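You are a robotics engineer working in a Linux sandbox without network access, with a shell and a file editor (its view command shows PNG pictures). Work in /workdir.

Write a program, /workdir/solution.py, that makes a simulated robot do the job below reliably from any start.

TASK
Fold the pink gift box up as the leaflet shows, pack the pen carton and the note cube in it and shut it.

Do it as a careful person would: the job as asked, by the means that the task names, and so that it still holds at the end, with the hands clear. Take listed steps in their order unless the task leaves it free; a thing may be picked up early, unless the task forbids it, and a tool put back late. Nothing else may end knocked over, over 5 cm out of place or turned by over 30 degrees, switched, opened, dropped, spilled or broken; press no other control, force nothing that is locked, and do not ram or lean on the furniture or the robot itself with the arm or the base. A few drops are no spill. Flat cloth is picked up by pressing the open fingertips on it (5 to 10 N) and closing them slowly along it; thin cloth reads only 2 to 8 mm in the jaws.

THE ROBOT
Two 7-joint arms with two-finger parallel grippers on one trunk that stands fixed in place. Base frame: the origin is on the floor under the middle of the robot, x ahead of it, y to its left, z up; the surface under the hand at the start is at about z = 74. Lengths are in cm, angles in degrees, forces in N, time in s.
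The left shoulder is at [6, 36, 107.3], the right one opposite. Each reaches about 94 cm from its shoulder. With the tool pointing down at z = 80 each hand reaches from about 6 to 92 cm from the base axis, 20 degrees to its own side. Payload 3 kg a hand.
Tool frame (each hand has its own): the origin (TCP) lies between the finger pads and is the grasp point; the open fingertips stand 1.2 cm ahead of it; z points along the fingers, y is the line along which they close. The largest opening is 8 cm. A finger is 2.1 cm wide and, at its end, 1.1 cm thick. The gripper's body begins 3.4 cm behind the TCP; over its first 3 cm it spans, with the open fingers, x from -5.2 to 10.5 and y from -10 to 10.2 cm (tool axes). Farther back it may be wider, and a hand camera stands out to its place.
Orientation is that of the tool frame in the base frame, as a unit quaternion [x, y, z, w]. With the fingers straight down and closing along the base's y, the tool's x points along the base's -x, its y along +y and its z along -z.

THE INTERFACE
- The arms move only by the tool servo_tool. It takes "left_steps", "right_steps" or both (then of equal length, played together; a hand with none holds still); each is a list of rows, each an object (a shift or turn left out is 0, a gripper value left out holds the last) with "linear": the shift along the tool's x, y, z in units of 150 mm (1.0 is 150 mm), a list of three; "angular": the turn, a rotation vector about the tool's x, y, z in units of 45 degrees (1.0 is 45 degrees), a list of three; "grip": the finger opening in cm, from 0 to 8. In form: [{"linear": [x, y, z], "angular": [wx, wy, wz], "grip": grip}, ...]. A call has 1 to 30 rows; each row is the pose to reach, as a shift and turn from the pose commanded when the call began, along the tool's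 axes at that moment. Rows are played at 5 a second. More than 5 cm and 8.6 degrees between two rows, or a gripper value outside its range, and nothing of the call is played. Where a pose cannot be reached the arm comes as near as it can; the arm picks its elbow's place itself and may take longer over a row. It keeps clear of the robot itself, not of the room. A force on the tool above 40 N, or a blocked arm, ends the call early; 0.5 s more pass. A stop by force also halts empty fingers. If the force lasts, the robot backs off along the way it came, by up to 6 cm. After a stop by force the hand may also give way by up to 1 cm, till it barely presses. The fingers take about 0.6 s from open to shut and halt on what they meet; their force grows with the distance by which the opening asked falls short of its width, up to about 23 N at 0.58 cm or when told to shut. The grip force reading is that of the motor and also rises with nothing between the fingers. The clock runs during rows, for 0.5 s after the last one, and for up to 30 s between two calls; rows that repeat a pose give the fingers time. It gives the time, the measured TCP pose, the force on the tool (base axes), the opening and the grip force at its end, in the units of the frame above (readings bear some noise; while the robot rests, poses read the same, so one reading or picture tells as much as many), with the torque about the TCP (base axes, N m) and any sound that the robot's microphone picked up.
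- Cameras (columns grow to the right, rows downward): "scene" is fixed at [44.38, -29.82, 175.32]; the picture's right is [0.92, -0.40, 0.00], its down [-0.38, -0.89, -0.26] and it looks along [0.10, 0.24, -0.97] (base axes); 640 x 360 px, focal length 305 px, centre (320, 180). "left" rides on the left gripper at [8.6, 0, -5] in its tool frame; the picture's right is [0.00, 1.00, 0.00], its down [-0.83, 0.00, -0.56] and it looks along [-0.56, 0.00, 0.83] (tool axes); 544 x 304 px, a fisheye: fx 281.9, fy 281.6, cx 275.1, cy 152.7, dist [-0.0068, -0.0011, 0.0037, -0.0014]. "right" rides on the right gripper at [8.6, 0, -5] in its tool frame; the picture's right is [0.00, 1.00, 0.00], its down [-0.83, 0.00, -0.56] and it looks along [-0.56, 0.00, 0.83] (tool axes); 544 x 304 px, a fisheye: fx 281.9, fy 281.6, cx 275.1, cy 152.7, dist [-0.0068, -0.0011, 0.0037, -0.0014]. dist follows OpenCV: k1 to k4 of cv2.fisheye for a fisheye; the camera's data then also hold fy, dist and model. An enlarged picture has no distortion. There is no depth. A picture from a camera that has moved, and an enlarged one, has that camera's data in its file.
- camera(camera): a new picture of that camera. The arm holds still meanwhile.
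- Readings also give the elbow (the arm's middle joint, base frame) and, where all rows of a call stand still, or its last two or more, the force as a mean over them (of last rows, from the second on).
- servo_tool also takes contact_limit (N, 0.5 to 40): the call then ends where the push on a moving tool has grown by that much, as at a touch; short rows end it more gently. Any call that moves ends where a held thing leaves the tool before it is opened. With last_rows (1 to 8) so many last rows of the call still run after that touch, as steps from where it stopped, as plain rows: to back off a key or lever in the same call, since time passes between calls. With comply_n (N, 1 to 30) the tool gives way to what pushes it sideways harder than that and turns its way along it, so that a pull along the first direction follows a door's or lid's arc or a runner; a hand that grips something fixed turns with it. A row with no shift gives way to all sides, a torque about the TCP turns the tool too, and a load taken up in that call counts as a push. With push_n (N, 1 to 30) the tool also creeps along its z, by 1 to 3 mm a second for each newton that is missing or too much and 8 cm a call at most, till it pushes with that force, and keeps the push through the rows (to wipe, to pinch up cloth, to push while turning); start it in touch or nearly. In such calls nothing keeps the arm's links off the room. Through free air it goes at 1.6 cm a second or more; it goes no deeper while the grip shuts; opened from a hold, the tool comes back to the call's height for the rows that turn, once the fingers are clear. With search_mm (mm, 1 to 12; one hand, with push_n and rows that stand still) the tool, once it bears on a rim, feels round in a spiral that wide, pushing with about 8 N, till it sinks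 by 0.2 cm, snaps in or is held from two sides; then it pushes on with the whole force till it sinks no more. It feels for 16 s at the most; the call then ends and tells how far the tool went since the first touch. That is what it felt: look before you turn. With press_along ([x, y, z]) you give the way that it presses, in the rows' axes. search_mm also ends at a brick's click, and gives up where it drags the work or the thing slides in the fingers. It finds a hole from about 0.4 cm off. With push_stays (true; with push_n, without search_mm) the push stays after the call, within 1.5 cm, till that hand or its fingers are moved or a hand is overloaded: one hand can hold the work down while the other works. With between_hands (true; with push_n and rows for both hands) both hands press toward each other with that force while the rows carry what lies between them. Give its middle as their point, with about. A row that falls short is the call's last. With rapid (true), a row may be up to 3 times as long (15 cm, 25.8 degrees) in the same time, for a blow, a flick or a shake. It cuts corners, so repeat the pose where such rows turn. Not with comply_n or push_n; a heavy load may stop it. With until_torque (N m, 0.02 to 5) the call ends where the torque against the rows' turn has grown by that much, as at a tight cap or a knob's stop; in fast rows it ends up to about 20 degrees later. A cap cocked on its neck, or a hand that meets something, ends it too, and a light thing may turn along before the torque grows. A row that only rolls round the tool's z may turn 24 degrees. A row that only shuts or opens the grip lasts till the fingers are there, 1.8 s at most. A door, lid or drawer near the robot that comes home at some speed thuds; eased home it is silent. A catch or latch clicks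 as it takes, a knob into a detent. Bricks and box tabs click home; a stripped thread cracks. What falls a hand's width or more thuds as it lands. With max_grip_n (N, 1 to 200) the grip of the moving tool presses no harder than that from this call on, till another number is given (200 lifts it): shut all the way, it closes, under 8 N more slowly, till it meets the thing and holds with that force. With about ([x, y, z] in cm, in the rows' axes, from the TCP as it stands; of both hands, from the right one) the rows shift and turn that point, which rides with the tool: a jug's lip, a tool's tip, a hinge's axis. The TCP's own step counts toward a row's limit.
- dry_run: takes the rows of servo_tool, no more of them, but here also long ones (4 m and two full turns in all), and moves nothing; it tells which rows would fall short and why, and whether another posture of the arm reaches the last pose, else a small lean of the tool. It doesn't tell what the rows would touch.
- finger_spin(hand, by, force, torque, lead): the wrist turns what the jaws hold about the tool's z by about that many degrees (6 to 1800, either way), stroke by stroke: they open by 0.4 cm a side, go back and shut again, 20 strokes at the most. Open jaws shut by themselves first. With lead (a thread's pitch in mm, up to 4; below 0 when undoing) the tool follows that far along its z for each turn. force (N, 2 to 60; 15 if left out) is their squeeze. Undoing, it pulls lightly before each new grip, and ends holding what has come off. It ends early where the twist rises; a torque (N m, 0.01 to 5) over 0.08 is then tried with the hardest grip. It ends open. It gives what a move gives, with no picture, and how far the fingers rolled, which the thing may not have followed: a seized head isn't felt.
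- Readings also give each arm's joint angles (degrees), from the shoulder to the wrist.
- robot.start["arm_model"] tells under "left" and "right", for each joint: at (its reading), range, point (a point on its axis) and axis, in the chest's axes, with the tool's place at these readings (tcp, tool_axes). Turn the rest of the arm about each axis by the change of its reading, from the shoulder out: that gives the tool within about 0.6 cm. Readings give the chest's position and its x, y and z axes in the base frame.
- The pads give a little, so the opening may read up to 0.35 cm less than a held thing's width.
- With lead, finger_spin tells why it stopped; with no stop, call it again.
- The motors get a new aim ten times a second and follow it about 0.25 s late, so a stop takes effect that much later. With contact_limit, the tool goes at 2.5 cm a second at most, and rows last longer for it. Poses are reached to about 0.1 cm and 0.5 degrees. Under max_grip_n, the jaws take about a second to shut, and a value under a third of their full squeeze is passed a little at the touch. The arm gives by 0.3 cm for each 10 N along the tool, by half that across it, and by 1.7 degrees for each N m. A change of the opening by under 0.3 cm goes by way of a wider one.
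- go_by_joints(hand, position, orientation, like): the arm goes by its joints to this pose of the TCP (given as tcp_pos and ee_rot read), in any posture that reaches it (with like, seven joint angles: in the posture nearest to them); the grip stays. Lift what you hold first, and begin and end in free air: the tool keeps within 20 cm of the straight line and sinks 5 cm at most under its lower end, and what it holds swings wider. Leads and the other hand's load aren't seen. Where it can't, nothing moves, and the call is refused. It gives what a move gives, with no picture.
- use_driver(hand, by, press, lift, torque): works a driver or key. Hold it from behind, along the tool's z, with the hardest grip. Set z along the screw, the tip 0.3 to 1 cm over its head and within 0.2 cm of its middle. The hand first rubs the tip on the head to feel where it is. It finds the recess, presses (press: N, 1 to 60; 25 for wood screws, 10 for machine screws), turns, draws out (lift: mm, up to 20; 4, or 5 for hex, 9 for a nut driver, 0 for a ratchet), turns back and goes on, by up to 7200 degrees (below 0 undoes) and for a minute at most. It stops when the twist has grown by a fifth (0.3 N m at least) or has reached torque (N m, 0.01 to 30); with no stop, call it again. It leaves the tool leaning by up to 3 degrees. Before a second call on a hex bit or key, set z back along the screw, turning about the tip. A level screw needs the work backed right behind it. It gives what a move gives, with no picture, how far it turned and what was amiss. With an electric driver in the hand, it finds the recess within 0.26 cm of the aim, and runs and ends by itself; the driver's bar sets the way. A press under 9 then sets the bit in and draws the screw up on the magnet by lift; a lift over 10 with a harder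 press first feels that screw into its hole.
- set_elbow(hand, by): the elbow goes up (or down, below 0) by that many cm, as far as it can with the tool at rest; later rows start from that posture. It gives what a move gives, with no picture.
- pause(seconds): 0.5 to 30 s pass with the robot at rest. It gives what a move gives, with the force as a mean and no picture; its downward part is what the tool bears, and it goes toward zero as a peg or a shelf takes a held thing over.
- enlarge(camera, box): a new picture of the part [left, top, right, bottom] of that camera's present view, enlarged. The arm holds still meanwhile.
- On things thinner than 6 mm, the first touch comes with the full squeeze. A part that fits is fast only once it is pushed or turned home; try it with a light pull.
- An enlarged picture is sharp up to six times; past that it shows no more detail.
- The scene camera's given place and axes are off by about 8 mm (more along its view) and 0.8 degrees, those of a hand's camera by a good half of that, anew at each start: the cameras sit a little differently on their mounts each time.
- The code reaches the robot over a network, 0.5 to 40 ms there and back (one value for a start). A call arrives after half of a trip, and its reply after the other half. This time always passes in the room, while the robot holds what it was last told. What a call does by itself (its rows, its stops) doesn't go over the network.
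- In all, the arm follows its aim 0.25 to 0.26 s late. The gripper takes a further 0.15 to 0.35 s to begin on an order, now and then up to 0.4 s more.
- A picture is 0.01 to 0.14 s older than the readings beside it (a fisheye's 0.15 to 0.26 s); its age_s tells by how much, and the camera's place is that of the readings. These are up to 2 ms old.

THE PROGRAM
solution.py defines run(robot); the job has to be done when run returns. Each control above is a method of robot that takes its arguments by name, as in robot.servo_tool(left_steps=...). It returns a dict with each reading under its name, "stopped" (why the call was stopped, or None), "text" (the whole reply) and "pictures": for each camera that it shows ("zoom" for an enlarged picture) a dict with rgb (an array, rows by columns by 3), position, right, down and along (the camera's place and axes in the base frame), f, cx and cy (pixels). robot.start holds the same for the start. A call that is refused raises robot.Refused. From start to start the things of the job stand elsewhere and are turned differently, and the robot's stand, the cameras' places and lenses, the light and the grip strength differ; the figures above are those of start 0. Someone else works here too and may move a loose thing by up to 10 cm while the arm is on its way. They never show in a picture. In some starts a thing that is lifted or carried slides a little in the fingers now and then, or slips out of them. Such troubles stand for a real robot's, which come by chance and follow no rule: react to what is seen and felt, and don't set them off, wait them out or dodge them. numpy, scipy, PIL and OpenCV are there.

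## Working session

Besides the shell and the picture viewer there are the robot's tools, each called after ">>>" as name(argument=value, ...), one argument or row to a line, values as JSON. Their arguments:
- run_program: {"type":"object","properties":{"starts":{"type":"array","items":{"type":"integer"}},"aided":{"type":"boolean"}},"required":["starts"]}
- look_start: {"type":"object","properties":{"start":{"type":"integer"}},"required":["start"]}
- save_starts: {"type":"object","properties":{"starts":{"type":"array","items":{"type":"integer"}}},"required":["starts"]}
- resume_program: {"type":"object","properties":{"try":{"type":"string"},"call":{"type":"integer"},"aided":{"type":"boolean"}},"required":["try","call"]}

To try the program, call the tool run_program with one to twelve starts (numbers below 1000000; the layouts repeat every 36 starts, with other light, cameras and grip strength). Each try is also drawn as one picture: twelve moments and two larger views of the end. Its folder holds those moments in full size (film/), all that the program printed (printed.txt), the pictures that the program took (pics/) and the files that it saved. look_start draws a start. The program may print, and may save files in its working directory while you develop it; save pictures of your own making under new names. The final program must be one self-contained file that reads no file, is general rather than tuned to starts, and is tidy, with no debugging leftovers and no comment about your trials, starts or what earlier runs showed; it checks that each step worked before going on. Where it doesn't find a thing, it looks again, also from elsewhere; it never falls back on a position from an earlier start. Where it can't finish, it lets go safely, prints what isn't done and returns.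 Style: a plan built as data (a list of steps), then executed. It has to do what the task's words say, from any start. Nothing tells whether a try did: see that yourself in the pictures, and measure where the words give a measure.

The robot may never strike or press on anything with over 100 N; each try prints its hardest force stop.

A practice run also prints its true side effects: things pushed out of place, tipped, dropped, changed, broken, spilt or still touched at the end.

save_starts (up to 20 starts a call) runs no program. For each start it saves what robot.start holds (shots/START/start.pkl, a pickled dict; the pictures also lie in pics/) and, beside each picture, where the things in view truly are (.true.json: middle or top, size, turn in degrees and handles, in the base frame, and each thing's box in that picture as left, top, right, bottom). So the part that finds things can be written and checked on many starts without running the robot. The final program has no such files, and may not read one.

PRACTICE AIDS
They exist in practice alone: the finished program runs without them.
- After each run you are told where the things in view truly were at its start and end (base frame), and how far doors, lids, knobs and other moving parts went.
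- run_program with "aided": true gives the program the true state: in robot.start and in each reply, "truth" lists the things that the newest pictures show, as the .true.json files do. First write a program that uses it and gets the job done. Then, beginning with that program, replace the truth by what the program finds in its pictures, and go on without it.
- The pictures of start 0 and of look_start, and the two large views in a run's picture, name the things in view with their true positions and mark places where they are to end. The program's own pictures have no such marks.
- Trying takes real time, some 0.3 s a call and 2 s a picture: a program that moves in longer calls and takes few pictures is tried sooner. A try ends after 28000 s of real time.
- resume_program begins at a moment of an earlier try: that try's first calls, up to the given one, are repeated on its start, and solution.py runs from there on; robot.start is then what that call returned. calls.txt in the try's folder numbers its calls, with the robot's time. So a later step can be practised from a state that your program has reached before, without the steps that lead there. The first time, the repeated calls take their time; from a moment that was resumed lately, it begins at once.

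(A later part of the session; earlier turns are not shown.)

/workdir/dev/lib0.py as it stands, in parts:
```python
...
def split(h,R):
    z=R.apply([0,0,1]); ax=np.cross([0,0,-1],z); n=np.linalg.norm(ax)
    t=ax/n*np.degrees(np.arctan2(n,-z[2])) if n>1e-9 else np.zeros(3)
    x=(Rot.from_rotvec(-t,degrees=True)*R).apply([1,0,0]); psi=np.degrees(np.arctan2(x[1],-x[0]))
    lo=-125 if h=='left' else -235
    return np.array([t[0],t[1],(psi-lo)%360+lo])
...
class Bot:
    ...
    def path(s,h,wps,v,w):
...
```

```bash
cd /workdir && python3 dev/inbox.py runs/106* ; cat dev/inbox.py; ls runs/106_start132; for d in runs/106*; do echo $d $(grep -c "left the tool" $d/calls.txt); done; head -c 1500 runs/106_start132/calls.txt
```

```text
import sys,glob,os,cv2,numpy as np
tiles=[]
for d in sys.argv[1:]:
    calls=[l.split() for l in open(d+'/calls.txt') if l[0].isdigit()]
    pics=sorted(glob.glob(d+'/pics/*.png'),key=lambda p:int(os.path.basename(p).split('_')[0]))
    # the hand's last look down into the box: last right picture that is followed by a left+right pair
    names=[os.path.basename(p) for p in pics]
    k=[i for i in range(len(names)-2) if 'right' in names[i] and 'left' in names[i+1] and 'right' in names[i+2] and int(names[i+2][:3])-int(names[i+1][:3])==1]
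    im=cv2.imread(pics[k[-1]])[:, 72:472]
    im=np.clip(im*1.35,0,255).astype(np.uint8)
    cv2.putText(im,d.split('_')[-1]+' '+names[k[-1]],(4,16),0,0.55,(0,255,255),1); tiles.append(im)
while len(tiles)%4: tiles.append(tiles[0]*0)
cv2.imwrite('/tmp/inbox.png',np.vstack([np.hstack(tiles[i:i+4]) for i in range(0,len(tiles),4)]))
calls.txt
film
film.png
pics
printed.txt
solution.py
runs/106_start124 0
runs/106_start125 0
runs/106_start126 0
runs/106_start127 0
runs/106_start128 0
runs/106_start129 0
runs/106_start130 0
runs/106_start131 0
runs/106_start132 0
runs/106_start133 0
runs/106_start134 0
runs/106_start135 0
1 2.3 s servo_tool
2 2.3 s camera
3 2.3 s camera
4 2.4 s camera
5 7.0 s servo_tool
6 7.0 s camera
7 7.0 s camera
8 10.1 s servo_tool
9 10.1 s camera
10 10.2 s camera
11 23.7 s servo_tool
12 23.7 s camera
13 29.6 s servo_tool
14 31.6 s servo_tool
15 32.5 s servo_tool
16 34.6 s servo_tool
17 37.3 s servo_tool
18 39.2 s servo_tool
19 41.0 s servo_tool
20 41.0 s camera
21 43.5 s servo_tool
22 43.5 s camera
23 48.9 s servo_tool
24 50.6 s servo_tool
25 51.5 s servo_tool
26 53.2 s servo_tool
27 55.5 s servo_tool
28 57.0 s servo_tool
29 58.7 s servo_tool
30 58.7 s camera
31 62.1 s servo_tool
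32 62.1 s camera
33 62.2 s camera
34 64.2 s servo_tool
35 65.7 s servo_tool
36 67.0 s servo_tool
37 67.7 s servo_tool
38 68.6 s servo_tool
39 69.9 s servo_tool
40 72.0 s servo_tool
41 74.1 s servo_tool
42 74.1 s camera
43 74.1 s camera
44 75.6 s servo_tool
45 75.6 s camera
46 75.7 s camera
47 77.7 s servo_tool
48 79.4 s servo_tool
49 80.3 s servo_tool
50 81.2 s servo_tool
51 82.5 s servo_tool
52 84.6 s servo_tool
53 85.5 s servo_tool
54 87.2 s servo_tool
55 87.2 s camera
56 87.2 s camera
57 93.2 s servo_tool
58 96.7 s servo_tool
59 98.0 s servo_tool
60 100.5 s servo_tool
61 100.5 s camera
62 102.6 s servo_tool
63 106.9 s servo_tool
64 111.4 s servo_tool
65 113.1 s servo_tool
66 116.8 s servo_tool
67 123.0 s servo_tool
68 123.0 s camera
69 123.1 s camera
70 127.8 s go_by_joints
71 128.9 s servo_tool
72 130.2 s servo_tool
73 130.2 s camera
74 133.0 s servo_tool
75 134.5 s servo_tool
76 135.8 s serv
```

View /tmp/inbox.png

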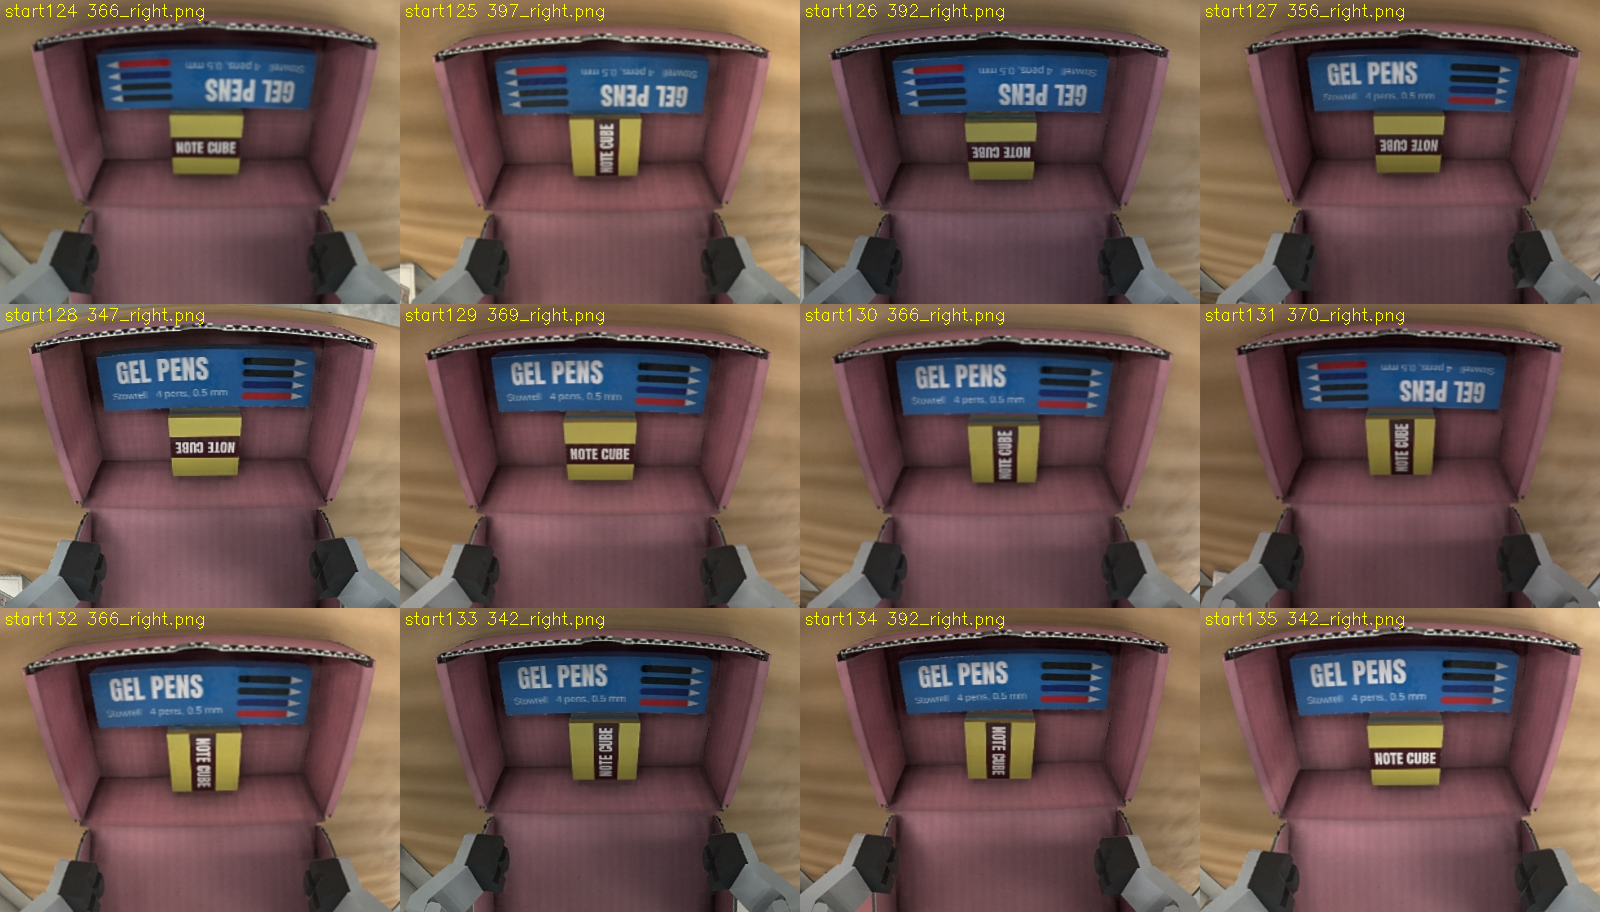

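View /workdir/runs/106_start132/film.png

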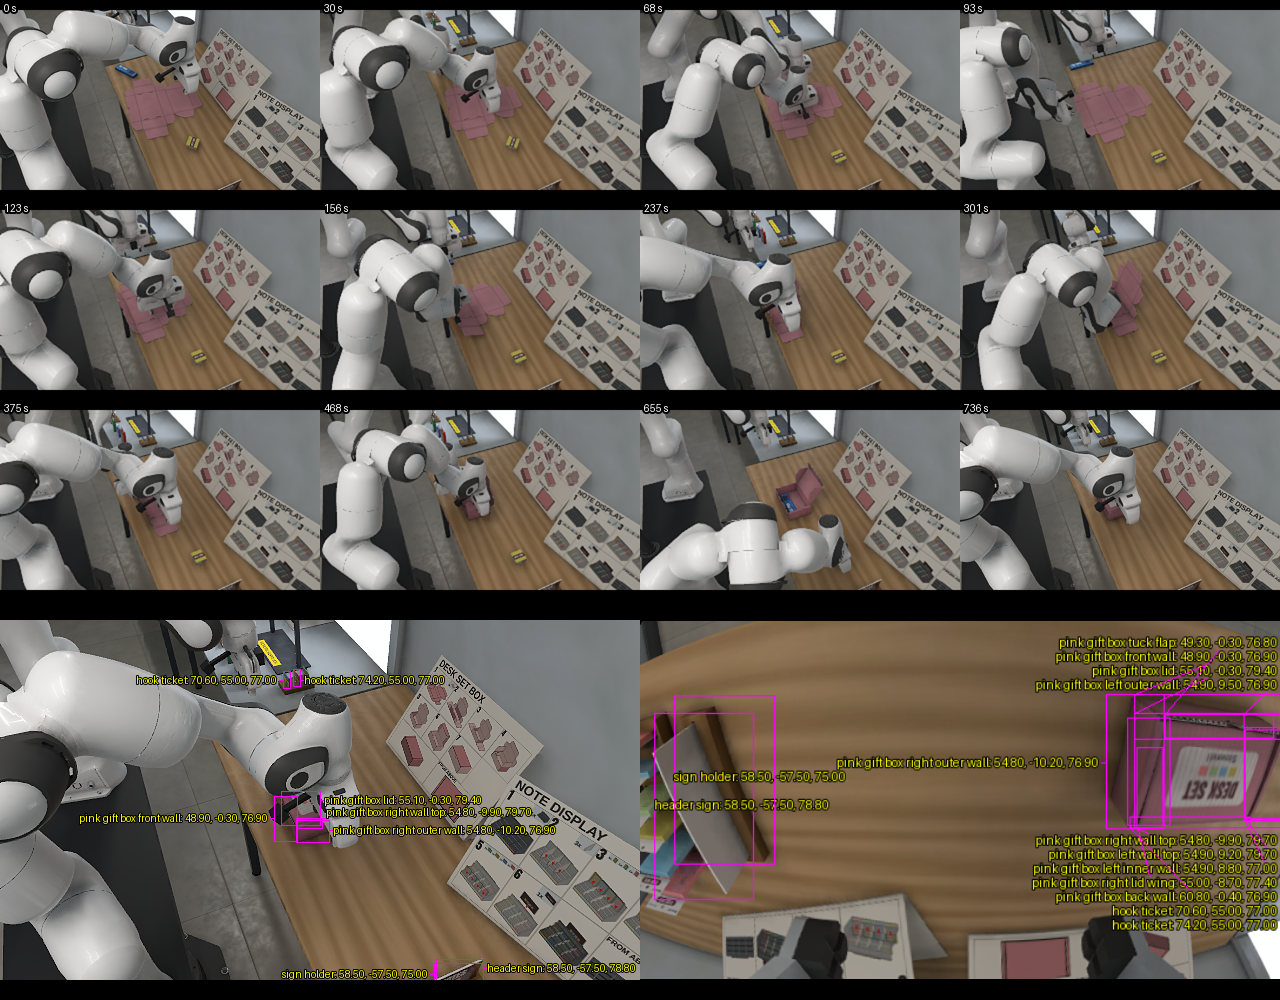

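```bash
cd /workdir && python3 - <<'E'
import glob,os
for d in sorted(glob.glob('runs/106_*')):
    calls=[l.split() for l in open(d+'/calls.txt') if l[0].isdigit()]
    pics=[os.path.basename(p) for p in sorted(glob.glob(d+'/pics/*.png'),key=lambda p:int(os.path.basename(p).split('_')[0]))]
    cams=[p.split('_')[1][0].upper() for p in pics if not p.startswith('000')]
    s='';i=0
    for c in calls:
        k=c[3]
        if k=='camera': s+=cams[i] if i<len(cams) else '?'; i+=1
        else: s+={'servo_tool':'.','go_by_joints':'j','pause':'p'}.get(k,'x')
    import re
    s=re.sub(r'\.+',lambda m:str(len(m[0])),s)
    print(d[-3:],i,len(cams),s)
E
```

```text
124 62 62 1LRS1LR1LR1jL7L1R4R1jR7R1jjLR9LR1LR7LR4R6LRj2L15L1L9p4p3jLR1j1L6L7p8L20jL2jLR1j1R6R7p5p4p9R13R12jLR1j1L6L8j7L5jjLR1L4R2L2L4L2LR1jR4L6R2jLR5RL1L9pL2
125 68 68 1LRS1LR1LR1L7L1R7R1LR9LR1jLR9LR1jLR15LR1LR10LR4R6LRj2L15L1L10p4p3jLR1j1L6L7p8L20L2jLR1j1R6R7p5p4p9R13R12jLR1j1L6L8j7L5jjLR1L4R2L2L4L2LR1jR4L6R2jLR5RL1L9pL2
126 68 68 1LRS1LR1LR1L7L1R4R1R7R1LR11LR1LR10LR2LR8LR4LR4L6LRj2L16L1L9p4p3jLR1j1L6L7p8L20jL2jLR1j1R6R7p5p4p9R13R12jLR1j1L6L8j7L5jjLR1L4R2L2L4L2LR1jR4L6R2jLR5RL1L9pL2
127 60 60 1LRS1LR1LR1L7L1R7R1LR10LR1LR8LR4R6LRj2L14L1L10p4p3jLR1j1L6L7p8L20L2jLR1j1R6R7p5p4p9R13R12jLR1j1L6L8j7L5jjLR1L4R2L2L4L2LR1jR4L6R2jLR5RL1L9pL2
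128 58 58 1LRS1LR1LR1R7R1LR10LR1LR7LR4R6LRj2L16L1L9p4p3jLR1j1L6L7p8L20jL2jLR1j1R6R7p5p4p9R13R12jLR1j1L6L8j7L5jjLR1L4R2L2L4L2LR1jR4L6R2jLR5RL1L9pL2
129 62 62 1LRS1LR1LR1L4L1L7L1R7R1LR10LR1LR7LR5R6LRj2L16L1L10p4p3jLR1j1L6L7p8L24L2jLR1j1R6R7p5p4p9R13R12jLR1j1L6L8j7L5jjLR1L4R2L2L4L2LR1jR4L6R2jLR5RL1L9pL2
130 60 60 1LRS1LR1LR1L7L1jR7R1jLR15LR1LR8LR4R6LRj2L16L1L9p4p3jLR1j1L6L7p8L20L2jLR1j1R6R7p5p4p9R13R12jLR1j1L6L8j7L5jjLR1L4R2L2L4L2LR1jR4L6R2jLR5RL1L9pL2
131 65 65 1LRS1LR1LR1L7L1LR12LR1LR8LR4R6LRjj2L14L1L10p4p3jLR1j1L6L7p8L24L2jLR1j1R6R7p5p4p9R13R12jLR1j1L6L8j7L5jjLR1L8L2LRLRS1L4R2L2L4L2LR1jR4L6R2jLR5RL1L9pL2
132 60 60 1LRS1LR1LR1L7L1R7R1LR8LR1LR8LR4R6LRj2L15L1L11p4p3jLR1j1L6L7p8L24jL2jLR1j1R6R7p5p4p9R17R12jLR1j1L6L8j7L5jjLR1L4R2L2L4L2jLR1jR4L6R2jLR5RL1L9pL2
133 56 56 1LRS1LR1LR1L7L1R7R1LR8LR4R6LRj2L16L1L9p4p3jLR1j1L6L7p8L20L2jLR1j1R6R7p5p4p9R13R12jLR1j1L6L8j7L5jjLR1L4R2L2L4L2LR1jR4L6R2jLR5RL1L9pL2
134 67 67 1LRS1LR1LR1L7L1R7R1LR12LR1LR9LR1LR18LR4LR4R6LRj2L15L1L9p4p3jLR1j1L6L7p8L20jL2jLR1j1R6R7p5p4p9R13R12jLR1j1L6L8j7L5jjLR1L4R2L2L4L2LR1jR4LS6R2jLR5RL1L9pL2
135 56 56 1LRS1LR1LR1L7L1R7R1LR8LR5R6LRj2L15L1L10p4p3jLR1j1L6L7p8L20L2jLR1j1R6R7p5p4p9R13R12jLR1j1L6L8j7L5jjLR1L4R2L2L4L2LR1jR4L6R2jLR5RL1L9pL2
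```

```bash
cd /workdir && python3 - <<'E'
import glob,os,cv2,numpy as np
def pics(n): return [p for p in sorted(glob.glob(f'runs/106_start{n}/pics/*.png'),key=lambda p:int(os.path.basename(p).split('_')[0])) if not os.path.basename(p).startswith('000')]
sel={124:[8,9,10,11],126:[9,10,11,12],129:[7,8,9,10]}
p=pics(131); sel[131]=[len(p)-20,len(p)-19,len(p)-16,len(p)-13]
rows=[]
for n,idx in sel.items():
    p=pics(n); t=[]
    for i in idx:
        im=cv2.resize(cv2.imread(p[i]),(380,212)); im=np.clip(im*1.3,0,255).astype(np.uint8)
        cv2.putText(im,f'{n} '+os.path.basename(p[i]),(4,16),0,0.5,(0,255,255),1); t.append(im)
    rows.append(np.hstack(t))
cv2.imwrite('/tmp/retry.png',np.vstack(rows))
E
sed -n 20,31p runs/106_start124/calls.txt | tr '\n' ';'; echo; sed -n 20,31p runs/106_start126/calls.txt | tr '\n' ';'; echo;  sed -n 10,22p runs/106_start129/calls.txt | tr '\n' ';'
```

```text
20 45.7 s servo_tool;21 45.7 s camera;22 48.8 s servo_tool;23 48.8 s camera;24 54.2 s servo_tool;25 55.3 s servo_tool;26 56.5 s servo_tool;27 57.8 s servo_tool;28 57.8 s camera;29 59.6 s servo_tool;30 63.5 s go_by_joints;31 63.6 s camera;
20 44.3 s camera;21 46.5 s servo_tool;22 46.6 s camera;23 52.0 s servo_tool;24 53.2 s servo_tool;25 54.3 s servo_tool;26 55.6 s servo_tool;27 55.6 s camera;28 57.4 s servo_tool;29 57.5 s camera;30 62.9 s servo_tool;31 64.4 s servo_tool;
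10 10.3 s camera;11 23.7 s servo_tool;12 23.7 s camera;13 29.7 s servo_tool;14 30.9 s servo_tool;15 32.0 s servo_tool;16 33.3 s servo_tool;17 33.4 s camera;18 35.5 s servo_tool;19 35.5 s camera;20 41.4 s servo_tool;21 43.4 s servo_tool;22 44.3 s servo_tool;
```

View /tmp/retry.png

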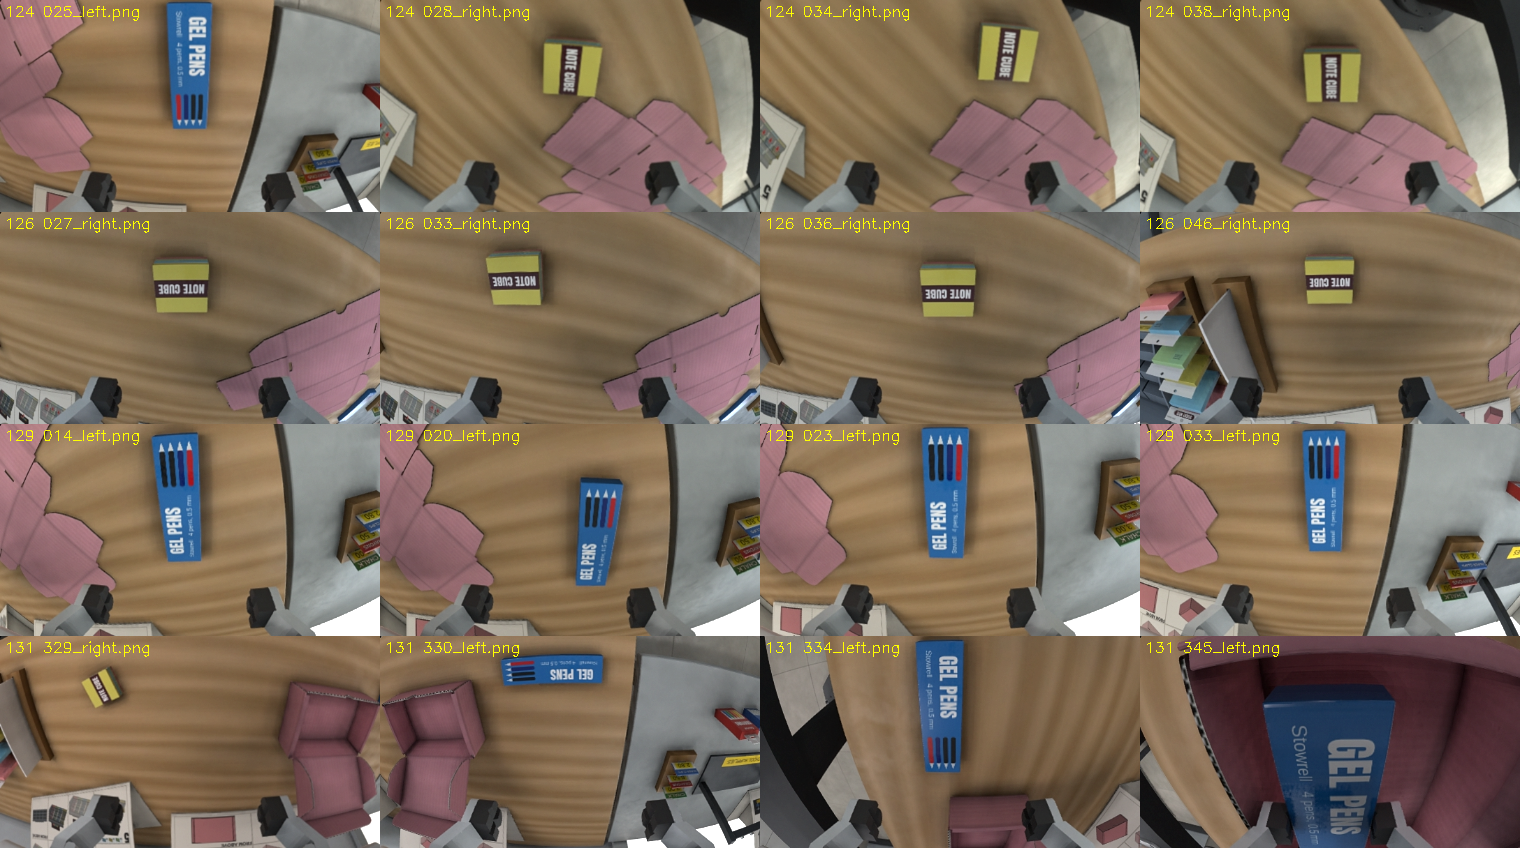

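```bash
cd /workdir && cmp solution.py dev/final_v4.py
```

```text
(no output)
```

>>> run_program(
  starts=[136,137,138,139,140,141,142,143,144,145,146,147],
)

```text
start 136: the program ran to its end; ended at 731 s after 338 calls; force stops 0; side effects: none; picture: runs/107_start136/film.png
truly, at the start (base frame, cm): pink gift box middle [57.4, 11.3, 74.1], turned -178.0 degrees; pen carton middle [52.8, 36.2, 74.8], turned 166.0 degrees; pink gift box inside top [57.4, 10.9, 74.3], turned -178.0 degrees; note cube middle [52.8, -39.0, 75.2], turned 169.0 degrees; pink gift box tuck flap middle [58.5, -13.9, 74.1], turned to -0.0 degrees (shut 90.0, open 0.0); hook ticket middle [65.6, 55.0, 77.0], turned -90.0 degrees; pink gift box left lid wing middle [68.9, -5.5, 74.1], turned to 0.0 degrees (shut 90.0, open 0.0); hook ticket middle [69.2, 55.0, 77.0], turned -90.0 degrees; pink gift box front wall middle [57.0, 19.9, 74.1], turned to 0.0 degrees (shut 90.0, open 0.0); pink gift box lid middle [58.1, -5.8, 74.1], turned to -0.0 degrees (shut 90.0, open 0.0); hook ticket middle [72.8, 55.0, 77.0], turned -90.0 degrees; pink gift box left front ear middle [69.1, 20.3, 74.1], turned to -0.0 degrees (shut 90.0, open 0.0); ticket holder middle [69.1, 55.0, 74.9], turned -90.0 degrees; pink gift box right front ear middle [44.9, 19.3, 74.1], turned to -0.0 degrees (shut 90.0, open 0.0); crayon box middle [54.1, 63.5, 79.7], turned -84.0 degrees; pink gift box right lid wing middle [47.5, -6.4, 74.1], turned to 0.0 degrees (shut 90.0, open 0.0)
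truly, at the end (base frame, cm): pink gift box right wall top middle [52.8, -9.7, 79.7], turned to 80.6 degrees (shut 90.0, open 0.0); pink gift box left wall top middle [52.5, 9.3, 79.7], turned to 80.7 degrees (shut 90.0, open 0.0); pink gift box right outer wall middle [52.8, -10.0, 76.9], turned to 89.6 degrees (shut 90.0, open 0.0); pink gift box left outer wall middle [52.5, 9.7, 76.9], turned to 89.6 degrees (shut 90.0, open 0.0); pink gift box right inner wall middle [52.8, -9.3, 77.1], turned to 98.5 degrees (shut 90.0, open 0.0); pink gift box left inner wall middle [52.5, 9.0, 77.1], turned to 98.5 degrees (shut 90.0, open 0.0); pink gift box right lid wing middle [52.8, -8.7, 77.4], turned to 95.3 degrees (shut 90.0, open 0.0); pink gift box lid middle [52.7, -0.2, 79.4], turned to 90.9 degrees (shut 90.0, open 0.0); pink gift box front wall middle [46.7, -0.3, 76.9], turned to 89.0 degrees (shut 90.0, open 0.0); pink gift box back wall middle [58.5, -0.1, 76.9], turned to 91.4 degrees (shut 90.0, open 0.0); header sign middle [53.5, -57.5, 78.8], turned 0.0 degrees; sign holder middle [53.5, -57.5, 75.0], turned -90.0 degrees; hook ticket middle [65.6, 55.0, 77.0], turned -90.0 degrees; hook ticket middle [69.2, 55.0, 77.0], turned -90.0 degrees; crayon box middle [54.1, 63.5, 79.7], turned -84.0 degrees; ticket holder middle [69.1, 55.0, 74.9], turned -90.0 degrees
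truly, parts that move: pink gift box tuck flap turns from 90 (shut) to 0 (open) degrees: -0 at the start, -0 to 109.3 on the way, 88.6 at the end; pink gift box left lid wing turns from 90 (shut) to 0 (open) degrees: 0 at the start, 0 to 172 on the way, 95.2 at the end; pink gift box front wall turns from 90 (shut) to 0 (open) degrees: 0 at the start, 0 to 139.6 on the way, 89 at the end; pink gift box lid turns from 90 (shut) to 0 (open) degrees: -0 at the start, -70.5 to 90.9 on the way, 90.9 at the end; pink gift box left front ear turns from 90 (shut) to 0 (open) degrees: -0 at the start, -7 to 115.6 on the way, 89.5 at the end; pink gift box right front ear turns from 90 (shut) to 0 (open) degrees: -0 at the start, -7 to 140.9 on the way, 89.5 at the end; pink gift box right lid wing turns from 90 (shut) to 0 (open) degrees: 0 at the start, 0 to 172 on the way, 95.3 at the end; pink gift box right inner wall turns from 90 (shut) to 0 (open) degrees: 0 at the start, 0 to 111.3 on the way, 98.5 at the end
The box is folded, packed and shut.

start 137: the program ran to its end; ended at 698 s after 327 calls; force stops 0; side effects: none; picture: runs/107_start137/film.png
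truly, at the start (base frame, cm): pink gift box middle [53.3, 4.2, 74.1], turned -72.0 degrees; pen carton middle [72.6, 31.4, 74.8], turned 121.0 degrees; pink gift box inside top [53.7, 4.3, 74.3], turned -72.0 degrees; note cube middle [73.0, -12.4, 75.2], turned -31.0 degrees; pink gift box left inner wall middle [47.6, 22.0, 74.1], turned to 0.0 degrees (shut 90.0, open 0.0); pink gift box left wall top middle [48.5, 19.1, 74.1], turned to 0.0 degrees (shut 90.0, open 0.0); pink gift box left back ear middle [57.7, 18.3, 74.1], turned to 0.0 degrees (shut 90.0, open 0.0); pink gift box right front ear middle [48.9, -9.9, 74.1], turned to -0.0 degrees (shut 90.0, open 0.0); pink gift box left outer wall middle [49.4, 16.2, 74.1], turned to -0.0 degrees (shut 90.0, open 0.0); pink gift box right inner wall middle [59.0, -13.6, 74.1], turned to 0.0 degrees (shut 90.0, open 0.0); pink gift box right wall top middle [58.1, -10.7, 74.1], turned to 0.0 degrees (shut 90.0, open 0.0); pink gift box right outer wall middle [57.1, -7.8, 74.1], turned to -0.0 degrees (shut 90.0, open 0.0); pink gift box left lid wing middle [66.5, 19.7, 74.1], turned to 0.0 degrees (shut 90.0, open 0.0); pink gift box left front ear middle [41.5, 13.1, 74.1], turned to -0.0 degrees (shut 90.0, open 0.0); pink gift box front wall middle [45.1, 1.6, 74.1], turned to 0.0 degrees (shut 90.0, open 0.0); pink gift box right back ear middle [65.1, -4.7, 74.1], turned to 0.0 degrees (shut 90.0, open 0.0)
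truly, at the end (base frame, cm): pink gift box left wall top middle [53.8, 9.3, 79.7], turned to 81.0 degrees (shut 90.0, open 0.0); pink gift box right wall top middle [54.1, -9.7, 79.7], turned to 80.8 degrees (shut 90.0, open 0.0); pink gift box left outer wall middle [53.8, 9.7, 76.9], turned to 89.6 degrees (shut 90.0, open 0.0); pink gift box right outer wall middle [54.1, -10.0, 76.9], turned to 89.6 degrees (shut 90.0, open 0.0); pink gift box left inner wall middle [53.8, 9.0, 77.1], turned to 98.2 degrees (shut 90.0, open 0.0); pink gift box right inner wall middle [54.1, -9.3, 77.1], turned to 98.4 degrees (shut 90.0, open 0.0); pink gift box right lid wing middle [54.0, -8.7, 77.4], turned to 94.0 degrees (shut 90.0, open 0.0); header sign middle [58.5, -52.5, 78.8], turned 0.0 degrees; pink gift box lid middle [54.0, -0.2, 79.4], turned to 90.9 degrees (shut 90.0, open 0.0); pink gift box front wall middle [48.0, -0.3, 76.9], turned to 89.0 degrees (shut 90.0, open 0.0); pink gift box tuck flap middle [48.3, -0.3, 76.8], turned to 88.6 degrees (shut 90.0, open 0.0); sign holder middle [58.5, -52.5, 75.0], turned -90.0 degrees; pink gift box back wall middle [59.8, -0.1, 76.9], turned to 91.4 degrees (shut 90.0, open 0.0); square bagged notepad middle [56.5, -64.0, 79.6], turned -90.0 degrees; small bagged notepad middle [48.5, -64.0, 78.4], turned -90.0 degrees; small bagged notepad middle [52.5, -64.0, 78.4], turned -90.0 degrees
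truly, parts that move: pink gift box left inner wall turns from 90 (shut) to 0 (open) degrees: 0 at the start, 0 to 109.1 on the way, 98.2 at the end; pink gift box left wall top turns from 90 (shut) to 0 (open) degrees: 0 at the start, 0 to 98.1 on the way, 81 at the end; pink gift box left back ear turns from 90 (shut) to 0 (open) degrees: 0 at the start, -1.1 to 107.2 on the way, 89.5 at the end; pink gift box right front ear turns from 90 (shut) to 0 (open) degrees: -0 at the start, -6.7 to 140.7 on the way, 89.5 at the end; pink gift box left outer wall turns from 90 (shut) to 0 (open) degrees: -0 at the start, -0 to 90.4 on the way, 89.6 at the end; pink gift box right inner wall turns from 90 (shut) to 0 (open) degrees: 0 at the start, 0 to 111.6 on the way, 98.4 at the end; pink gift box right wall top turns from 90 (shut) to 0 (open) degrees: 0 at the start, -0.4 to 99.1 on the way, 80.8 at the end; pink gift box right outer wall turns from 90 (shut) to 0 (open) degrees: -0 at the start, -0 to 90.4 on the way, 89.6 at the end
The box is folded, packed and shut.

start 138: the program ran to its end; ended at 741 s after 348 calls; force stops 1, the hardest at 40 N; side effects: none; picture: runs/107_start138/film.png
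truly, at the start (base frame, cm): pink gift box middle [39.9, 9.7, 74.1], turned -99.0 degrees; pen carton middle [51.0, 39.9, 74.8], turned 87.0 degrees; pink gift box inside top [40.3, 9.6, 74.3], turned -99.0 degrees; note cube middle [50.2, -28.3, 75.2], turned -79.0 degrees; leaflet middle [86.2, 3.2, 87.3], turned -88.0 degrees; pink gift box right lid wing middle [55.4, -3.5, 74.1], turned to 0.0 degrees (shut 90.0, open 0.0); pink gift box tuck flap middle [64.9, 5.9, 74.1], turned to -0.0 degrees (shut 90.0, open 0.0); pink gift box left inner wall middle [42.7, 28.2, 74.1], turned to 0.0 degrees (shut 90.0, open 0.0); pink gift box lid middle [56.9, 7.1, 74.1], turned to -0.0 degrees (shut 90.0, open 0.0); pink gift box right back ear middle [46.5, -3.5, 74.1], turned to 0.0 degrees (shut 90.0, open 0.0); pink gift box left wall top middle [42.2, 25.2, 74.1], turned to 0.0 degrees (shut 90.0, open 0.0); pink gift box left back ear middle [50.1, 20.4, 74.1], turned to 0.0 degrees (shut 90.0, open 0.0); pink gift box left outer wall middle [41.8, 22.2, 74.1], turned to -0.0 degrees (shut 90.0, open 0.0); pink gift box back wall middle [48.5, 8.4, 74.1], turned to -0.0 degrees (shut 90.0, open 0.0); hook ticket middle [60.6, 65.0, 77.0], turned -90.0 degrees; pink gift box left lid wing middle [58.6, 17.7, 74.1], turned to 0.0 degrees (shut 90.0, open 0.0)
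truly, at the end (base frame, cm): pink gift box left wall top middle [48.1, 14.0, 79.7], turned to 81.4 degrees (shut 90.0, open 0.0); pink gift box right wall top middle [48.4, -5.0, 79.7], turned to 81.3 degrees (shut 90.0, open 0.0); pink gift box left outer wall middle [48.1, 14.3, 76.9], turned to 89.6 degrees (shut 90.0, open 0.0); pink gift box right outer wall middle [48.4, -5.4, 76.9], turned to 89.6 degrees (shut 90.0, open 0.0); pink gift box left inner wall middle [48.1, 13.6, 77.0], turned to 97.8 degrees (shut 90.0, open 0.0); pink gift box right inner wall middle [48.4, -4.7, 77.1], turned to 97.9 degrees (shut 90.0, open 0.0); pink gift box right lid wing middle [48.3, -4.0, 77.4], turned to 95.8 degrees (shut 90.0, open 0.0); header sign middle [48.5, -47.5, 78.8], turned 0.0 degrees; pink gift box lid middle [48.3, 4.5, 79.4], turned to 90.9 degrees (shut 90.0, open 0.0); pink gift box front wall middle [42.3, 4.4, 76.9], turned to 89.0 degrees (shut 90.0, open 0.0); pink gift box tuck flap middle [42.6, 4.4, 76.8], turned to 88.6 degrees (shut 90.0, open 0.0); sign holder middle [48.5, -47.5, 75.0], turned -90.0 degrees; pink gift box back wall middle [54.1, 4.6, 76.9], turned to 91.4 degrees (shut 90.0, open 0.0); square bagged notepad middle [46.5, -59.0, 79.6], turned -90.0 degrees; square bagged notepad middle [50.5, -59.0, 79.6], turned -90.0 degrees; small bagged notepad middle [42.5, -59.0, 78.4], turned -90.0 degrees
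truly, parts that move: pink gift box right lid wing turns from 90 (shut) to 0 (open) degrees: 0 at the start, 0 to 172 on the way, 95.8 at the end; pink gift box tuck flap turns from 90 (shut) to 0 (open) degrees: -0 at the start, -0 to 111 on the way, 88.6 at the end; pink gift box left inner wall turns from 90 (shut) to 0 (open) degrees: 0 at the start, 0 to 108.8 on the way, 97.8 at the end; pink gift box lid turns from 90 (shut) to 0 (open) degrees: -0 at the start, -70.9 to 90.9 on the way, 90.9 at the end; pink gift box right back ear turns from 90 (shut) to 0 (open) degrees: 0 at the start, -4.2 to 136.5 on the way, 89.5 at the end; pink gift box left wall top turns from 90 (shut) to 0 (open) degrees: 0 at the start, -0.1 to 98.5 on the way, 81.4 at the end; pink gift box left back ear turns from 90 (shut) to 0 (open) degrees: 0 at the start, -1.1 to 109.6 on the way, 89.5 at the end; pink gift box left outer wall turns from 90 (shut) to 0 (open) degrees: -0 at the start, -0 to 90.4 on the way, 89.6 at the end
The box is folded, packed and shut.

start 139: the program ran to its end; ended at 709 s after 334 calls; force stops 0; side effects: none; picture: runs/107_start139/film.png
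truly, at the start (base frame, cm): pink gift box middle [60.9, -3.5, 74.1], turned -81.0 degrees; pen carton middle [75.2, 21.3, 74.8], turned -19.0 degrees; pink gift box inside top [61.3, -3.4, 74.3], turned -81.0 degrees; note cube middle [85.9, -19.0, 75.2], turned 11.0 degrees; pink gift box left inner wall middle [58.0, 15.0, 74.1], turned to 0.0 degrees (shut 90.0, open 0.0); pink gift box left wall top middle [58.4, 12.0, 74.1], turned to 0.0 degrees (shut 90.0, open 0.0); pink gift box left outer wall middle [58.9, 9.0, 74.1], turned to -0.0 degrees (shut 90.0, open 0.0); pink gift box right front ear middle [54.3, -16.8, 74.1], turned to -0.0 degrees (shut 90.0, open 0.0); pink gift box left back ear middle [67.4, 9.8, 74.1], turned to 0.0 degrees (shut 90.0, open 0.0); pink gift box left front ear middle [50.6, 7.1, 74.1], turned to -0.0 degrees (shut 90.0, open 0.0); pink gift box right wall top middle [63.3, -19.0, 74.1], turned to 0.0 degrees (shut 90.0, open 0.0); pink gift box right inner wall middle [63.8, -22.0, 74.1], turned to 0.0 degrees (shut 90.0, open 0.0); pink gift box right outer wall middle [62.8, -15.9, 74.1], turned to -0.0 degrees (shut 90.0, open 0.0); pink gift box front wall middle [52.4, -4.8, 74.1], turned to 0.0 degrees (shut 90.0, open 0.0); pink gift box left lid wing middle [76.3, 9.8, 74.1], turned to 0.0 degrees (shut 90.0, open 0.0); pink gift box right back ear middle [71.2, -14.1, 74.1], turned to 0.0 degrees (shut 90.0, open 0.0)
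truly, at the end (base frame, cm): pink gift box right wall top middle [56.0, -9.9, 79.7], turned to 80.8 degrees (shut 90.0, open 0.0); pink gift box left wall top middle [55.8, 9.2, 79.7], turned to 80.8 degrees (shut 90.0, open 0.0); pink gift box right outer wall middle [56.0, -10.2, 76.9], turned to 89.6 degrees (shut 90.0, open 0.0); pink gift box right inner wall middle [56.0, -9.5, 77.1], turned to 98.4 degrees (shut 90.0, open 0.0); pink gift box left outer wall middle [55.8, 9.5, 76.9], turned to 89.6 degrees (shut 90.0, open 0.0); pink gift box right lid wing middle [55.9, -8.9, 77.4], turned to 95.2 degrees (shut 90.0, open 0.0); pink gift box left inner wall middle [55.8, 8.8, 77.1], turned to 98.3 degrees (shut 90.0, open 0.0); pink gift box lid middle [55.9, -0.3, 79.4], turned to 90.9 degrees (shut 90.0, open 0.0); pink gift box front wall middle [49.9, -0.4, 76.9], turned to 89.0 degrees (shut 90.0, open 0.0); pink gift box tuck flap middle [50.2, -0.4, 76.8], turned to 88.6 degrees (shut 90.0, open 0.0); pink gift box back wall middle [61.7, -0.3, 76.9], turned to 91.4 degrees (shut 90.0, open 0.0); crayon box middle [69.1, 58.5, 79.7], turned -84.0 degrees; hook ticket middle [80.6, 50.0, 77.0], turned -90.0 degrees; header sign middle [68.5, -62.5, 78.8], turned 0.0 degrees
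truly, parts that move: pink gift box left inner wall turns from 90 (shut) to 0 (open) degrees: 0 at the start, 0 to 109.8 on the way, 98.3 at the end; pink gift box left wall top turns from 90 (shut) to 0 (open) degrees: 0 at the start, 0 to 97.7 on the way, 80.8 at the end; pink gift box left outer wall turns from 90 (shut) to 0 (open) degrees: -0 at the start, -0 to 90 on the way, 89.6 at the end; pink gift box right front ear turns from 90 (shut) to 0 (open) degrees: -0 at the start, -3.6 to 141.6 on the way, 89.5 at the end; pink gift box left back ear turns from 90 (shut) to 0 (open) degrees: 0 at the start, -1.1 to 107.1 on the way, 89.5 at the end; pink gift box left front ear turns from 90 (shut) to 0 (open) degrees: -0 at the start, -3.6 to 115.3 on the way, 89.5 at the end; pink gift box right wall top turns from 90 (shut) to 0 (open) degrees: 0 at the start, -0.3 to 98.4 on the way, 80.8 at the end; pink gift box right inner wall turns from 90 (shut) to 0 (open) degrees: 0 at the start, 0 to 108.6 on the way, 98.4 at the end
The box is folded, packed and shut.

start 140: the program ran to its end; ended at 722 s after 339 calls; force stops 0; side effects: none; picture: runs/107_start140/film.png
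truly, at the start (base frame, cm): pink gift box middle [55.4, -10.7, 74.1], turned -87.0 degrees; pen carton middle [51.4, 26.5, 74.8], turned -127.0 degrees; pink gift box inside top [55.8, -10.7, 74.3], turned -87.0 degrees; note cube middle [45.5, -38.2, 75.2], turned 71.0 degrees; pink gift box left inner wall middle [54.5, 8.0, 74.1], turned to 0.0 degrees (shut 90.0, open 0.0); pink gift box left wall top middle [54.6, 4.9, 74.1], turned to 0.0 degrees (shut 90.0, open 0.0); pink gift box right front ear middle [47.4, -23.2, 74.1], turned to -0.0 degrees (shut 90.0, open 0.0); pink gift box right inner wall middle [56.2, -29.4, 74.1], turned to 0.0 degrees (shut 90.0, open 0.0); pink gift box right wall top middle [56.1, -26.4, 74.1], turned to 0.0 degrees (shut 90.0, open 0.0); pink gift box left outer wall middle [54.8, 1.9, 74.1], turned to -0.0 degrees (shut 90.0, open 0.0); pink gift box right outer wall middle [56.0, -23.3, 74.1], turned to -0.0 degrees (shut 90.0, open 0.0); pink gift box left back ear middle [63.3, 1.7, 74.1], turned to 0.0 degrees (shut 90.0, open 0.0); pink gift box left front ear middle [46.3, 1.0, 74.1], turned to -0.0 degrees (shut 90.0, open 0.0); pink gift box right back ear middle [64.4, -22.4, 74.1], turned to 0.0 degrees (shut 90.0, open 0.0); pink gift box front wall middle [46.8, -11.1, 74.1], turned to 0.0 degrees (shut 90.0, open 0.0); pink gift box left lid wing middle [72.1, 0.8, 74.1], turned to 0.0 degrees (shut 90.0, open 0.0)
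truly, at the end (base frame, cm): pink gift box left wall top middle [53.8, 9.7, 79.7], turned to 82.1 degrees (shut 90.0, open 0.0); pink gift box right wall top middle [53.9, -9.3, 79.7], turned to 81.1 degrees (shut 90.0, open 0.0); pink gift box left outer wall middle [53.8, 10.1, 76.9], turned to 89.5 degrees (shut 90.0, open 0.0); pink gift box right outer wall middle [53.9, -9.6, 76.9], turned to 89.6 degrees (shut 90.0, open 0.0); pink gift box left inner wall middle [53.8, 9.3, 77.0], turned to 97.1 degrees (shut 90.0, open 0.0); pink gift box right inner wall middle [53.9, -8.9, 77.1], turned to 98.1 degrees (shut 90.0, open 0.0); pink gift box right lid wing middle [53.8, -8.3, 77.4], turned to 95.3 degrees (shut 90.0, open 0.0); pink gift box lid middle [53.8, 0.2, 79.4], turned to 90.9 degrees (shut 90.0, open 0.0); pink gift box front wall middle [47.9, 0.2, 76.9], turned to 89.1 degrees (shut 90.0, open 0.0); pink gift box tuck flap middle [48.2, 0.2, 76.8], turned to 88.6 degrees (shut 90.0, open 0.0); pink gift box back wall middle [59.6, 0.2, 76.9], turned to 91.4 degrees (shut 90.0, open 0.0); hook ticket middle [70.6, 50.0, 77.0], turned -90.0 degrees; crayon box middle [59.1, 58.5, 79.7], turned -84.0 degrees; hook ticket middle [74.2, 50.0, 77.0], turned -90.0 degrees; ticket holder middle [74.1, 50.0, 74.9], turned -90.0 degrees; header sign middle [58.5, -62.5, 78.8], turned 0.0 degrees
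truly, parts that move: pink gift box left inner wall turns from 90 (shut) to 0 (open) degrees: 0 at the start, 0 to 109.2 on the way, 97.1 at the end; pink gift box left wall top turns from 90 (shut) to 0 (open) degrees: 0 at the start, -0.1 to 98.3 on the way, 82.1 at the end; pink gift box right front ear turns from 90 (shut) to 0 (open) degrees: -0 at the start, -9.1 to 139.3 on the way, 89.5 at the end; pink gift box right inner wall turns from 90 (shut) to 0 (open) degrees: 0 at the start, 0 to 107.1 on the way, 98.1 at the end; pink gift box right wall top turns from 90 (shut) to 0 (open) degrees: 0 at the start, -0.3 to 99.1 on the way, 81.1 at the end; pink gift box left outer wall turns from 90 (shut) to 0 (open) degrees: -0 at the start, -0 to 90.3 on the way, 89.5 at the end; pink gift box right outer wall turns from 90 (shut) to 0 (open) degrees: -0 at the start, -0 to 90.4 on the way, 89.6 at the end; pink gift box left back ear turns from 90 (shut) to 0 (open) degrees: 0 at the start, -1.1 to 106.8 on the way, 89.5 at the end
The box is folded, packed and shut.

start 141: the program ran to its end; ended at 726 s after 341 calls; force stops 0; side effects: none; picture: runs/107_start141/film.png
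truly, at the start (base frame, cm): pink gift box middle [62.8, 4.7, 74.1], turned -134.0 degrees; pen carton middle [73.8, 40.9, 74.8], turned -73.0 degrees; pink gift box inside top [63.1, 4.5, 74.3], turned -134.0 degrees; note cube middle [63.9, -26.3, 75.2], turned -30.0 degrees; pink gift box right back ear middle [60.6, -9.9, 74.1], turned to 0.0 degrees (shut 90.0, open 0.0); pink gift box right inner wall middle [49.8, -8.7, 74.1], turned to 0.0 degrees (shut 90.0, open 0.0); pink gift box right lid wing middle [67.8, -15.0, 74.1], turned to 0.0 degrees (shut 90.0, open 0.0); pink gift box right wall top middle [51.9, -6.5, 74.1], turned to 0.0 degrees (shut 90.0, open 0.0); pink gift box right outer wall middle [54.1, -4.3, 74.1], turned to -0.0 degrees (shut 90.0, open 0.0); crayon box middle [64.1, 63.5, 79.7], turned -84.0 degrees; pink gift box lid middle [75.2, -7.2, 74.1], turned to -0.0 degrees (shut 90.0, open 0.0); pink gift box right front ear middle [48.3, 2.0, 74.1], turned to -0.0 degrees (shut 90.0, open 0.0); pink gift box back wall middle [69.1, -1.3, 74.1], turned to -0.0 degrees (shut 90.0, open 0.0); pink gift box tuck flap middle [81.0, -12.8, 74.1], turned to -0.0 degrees (shut 90.0, open 0.0); header sign middle [63.5, -57.5, 78.8], turned 0.0 degrees; sign holder middle [63.5, -57.5, 75.0], turned -90.0 degrees
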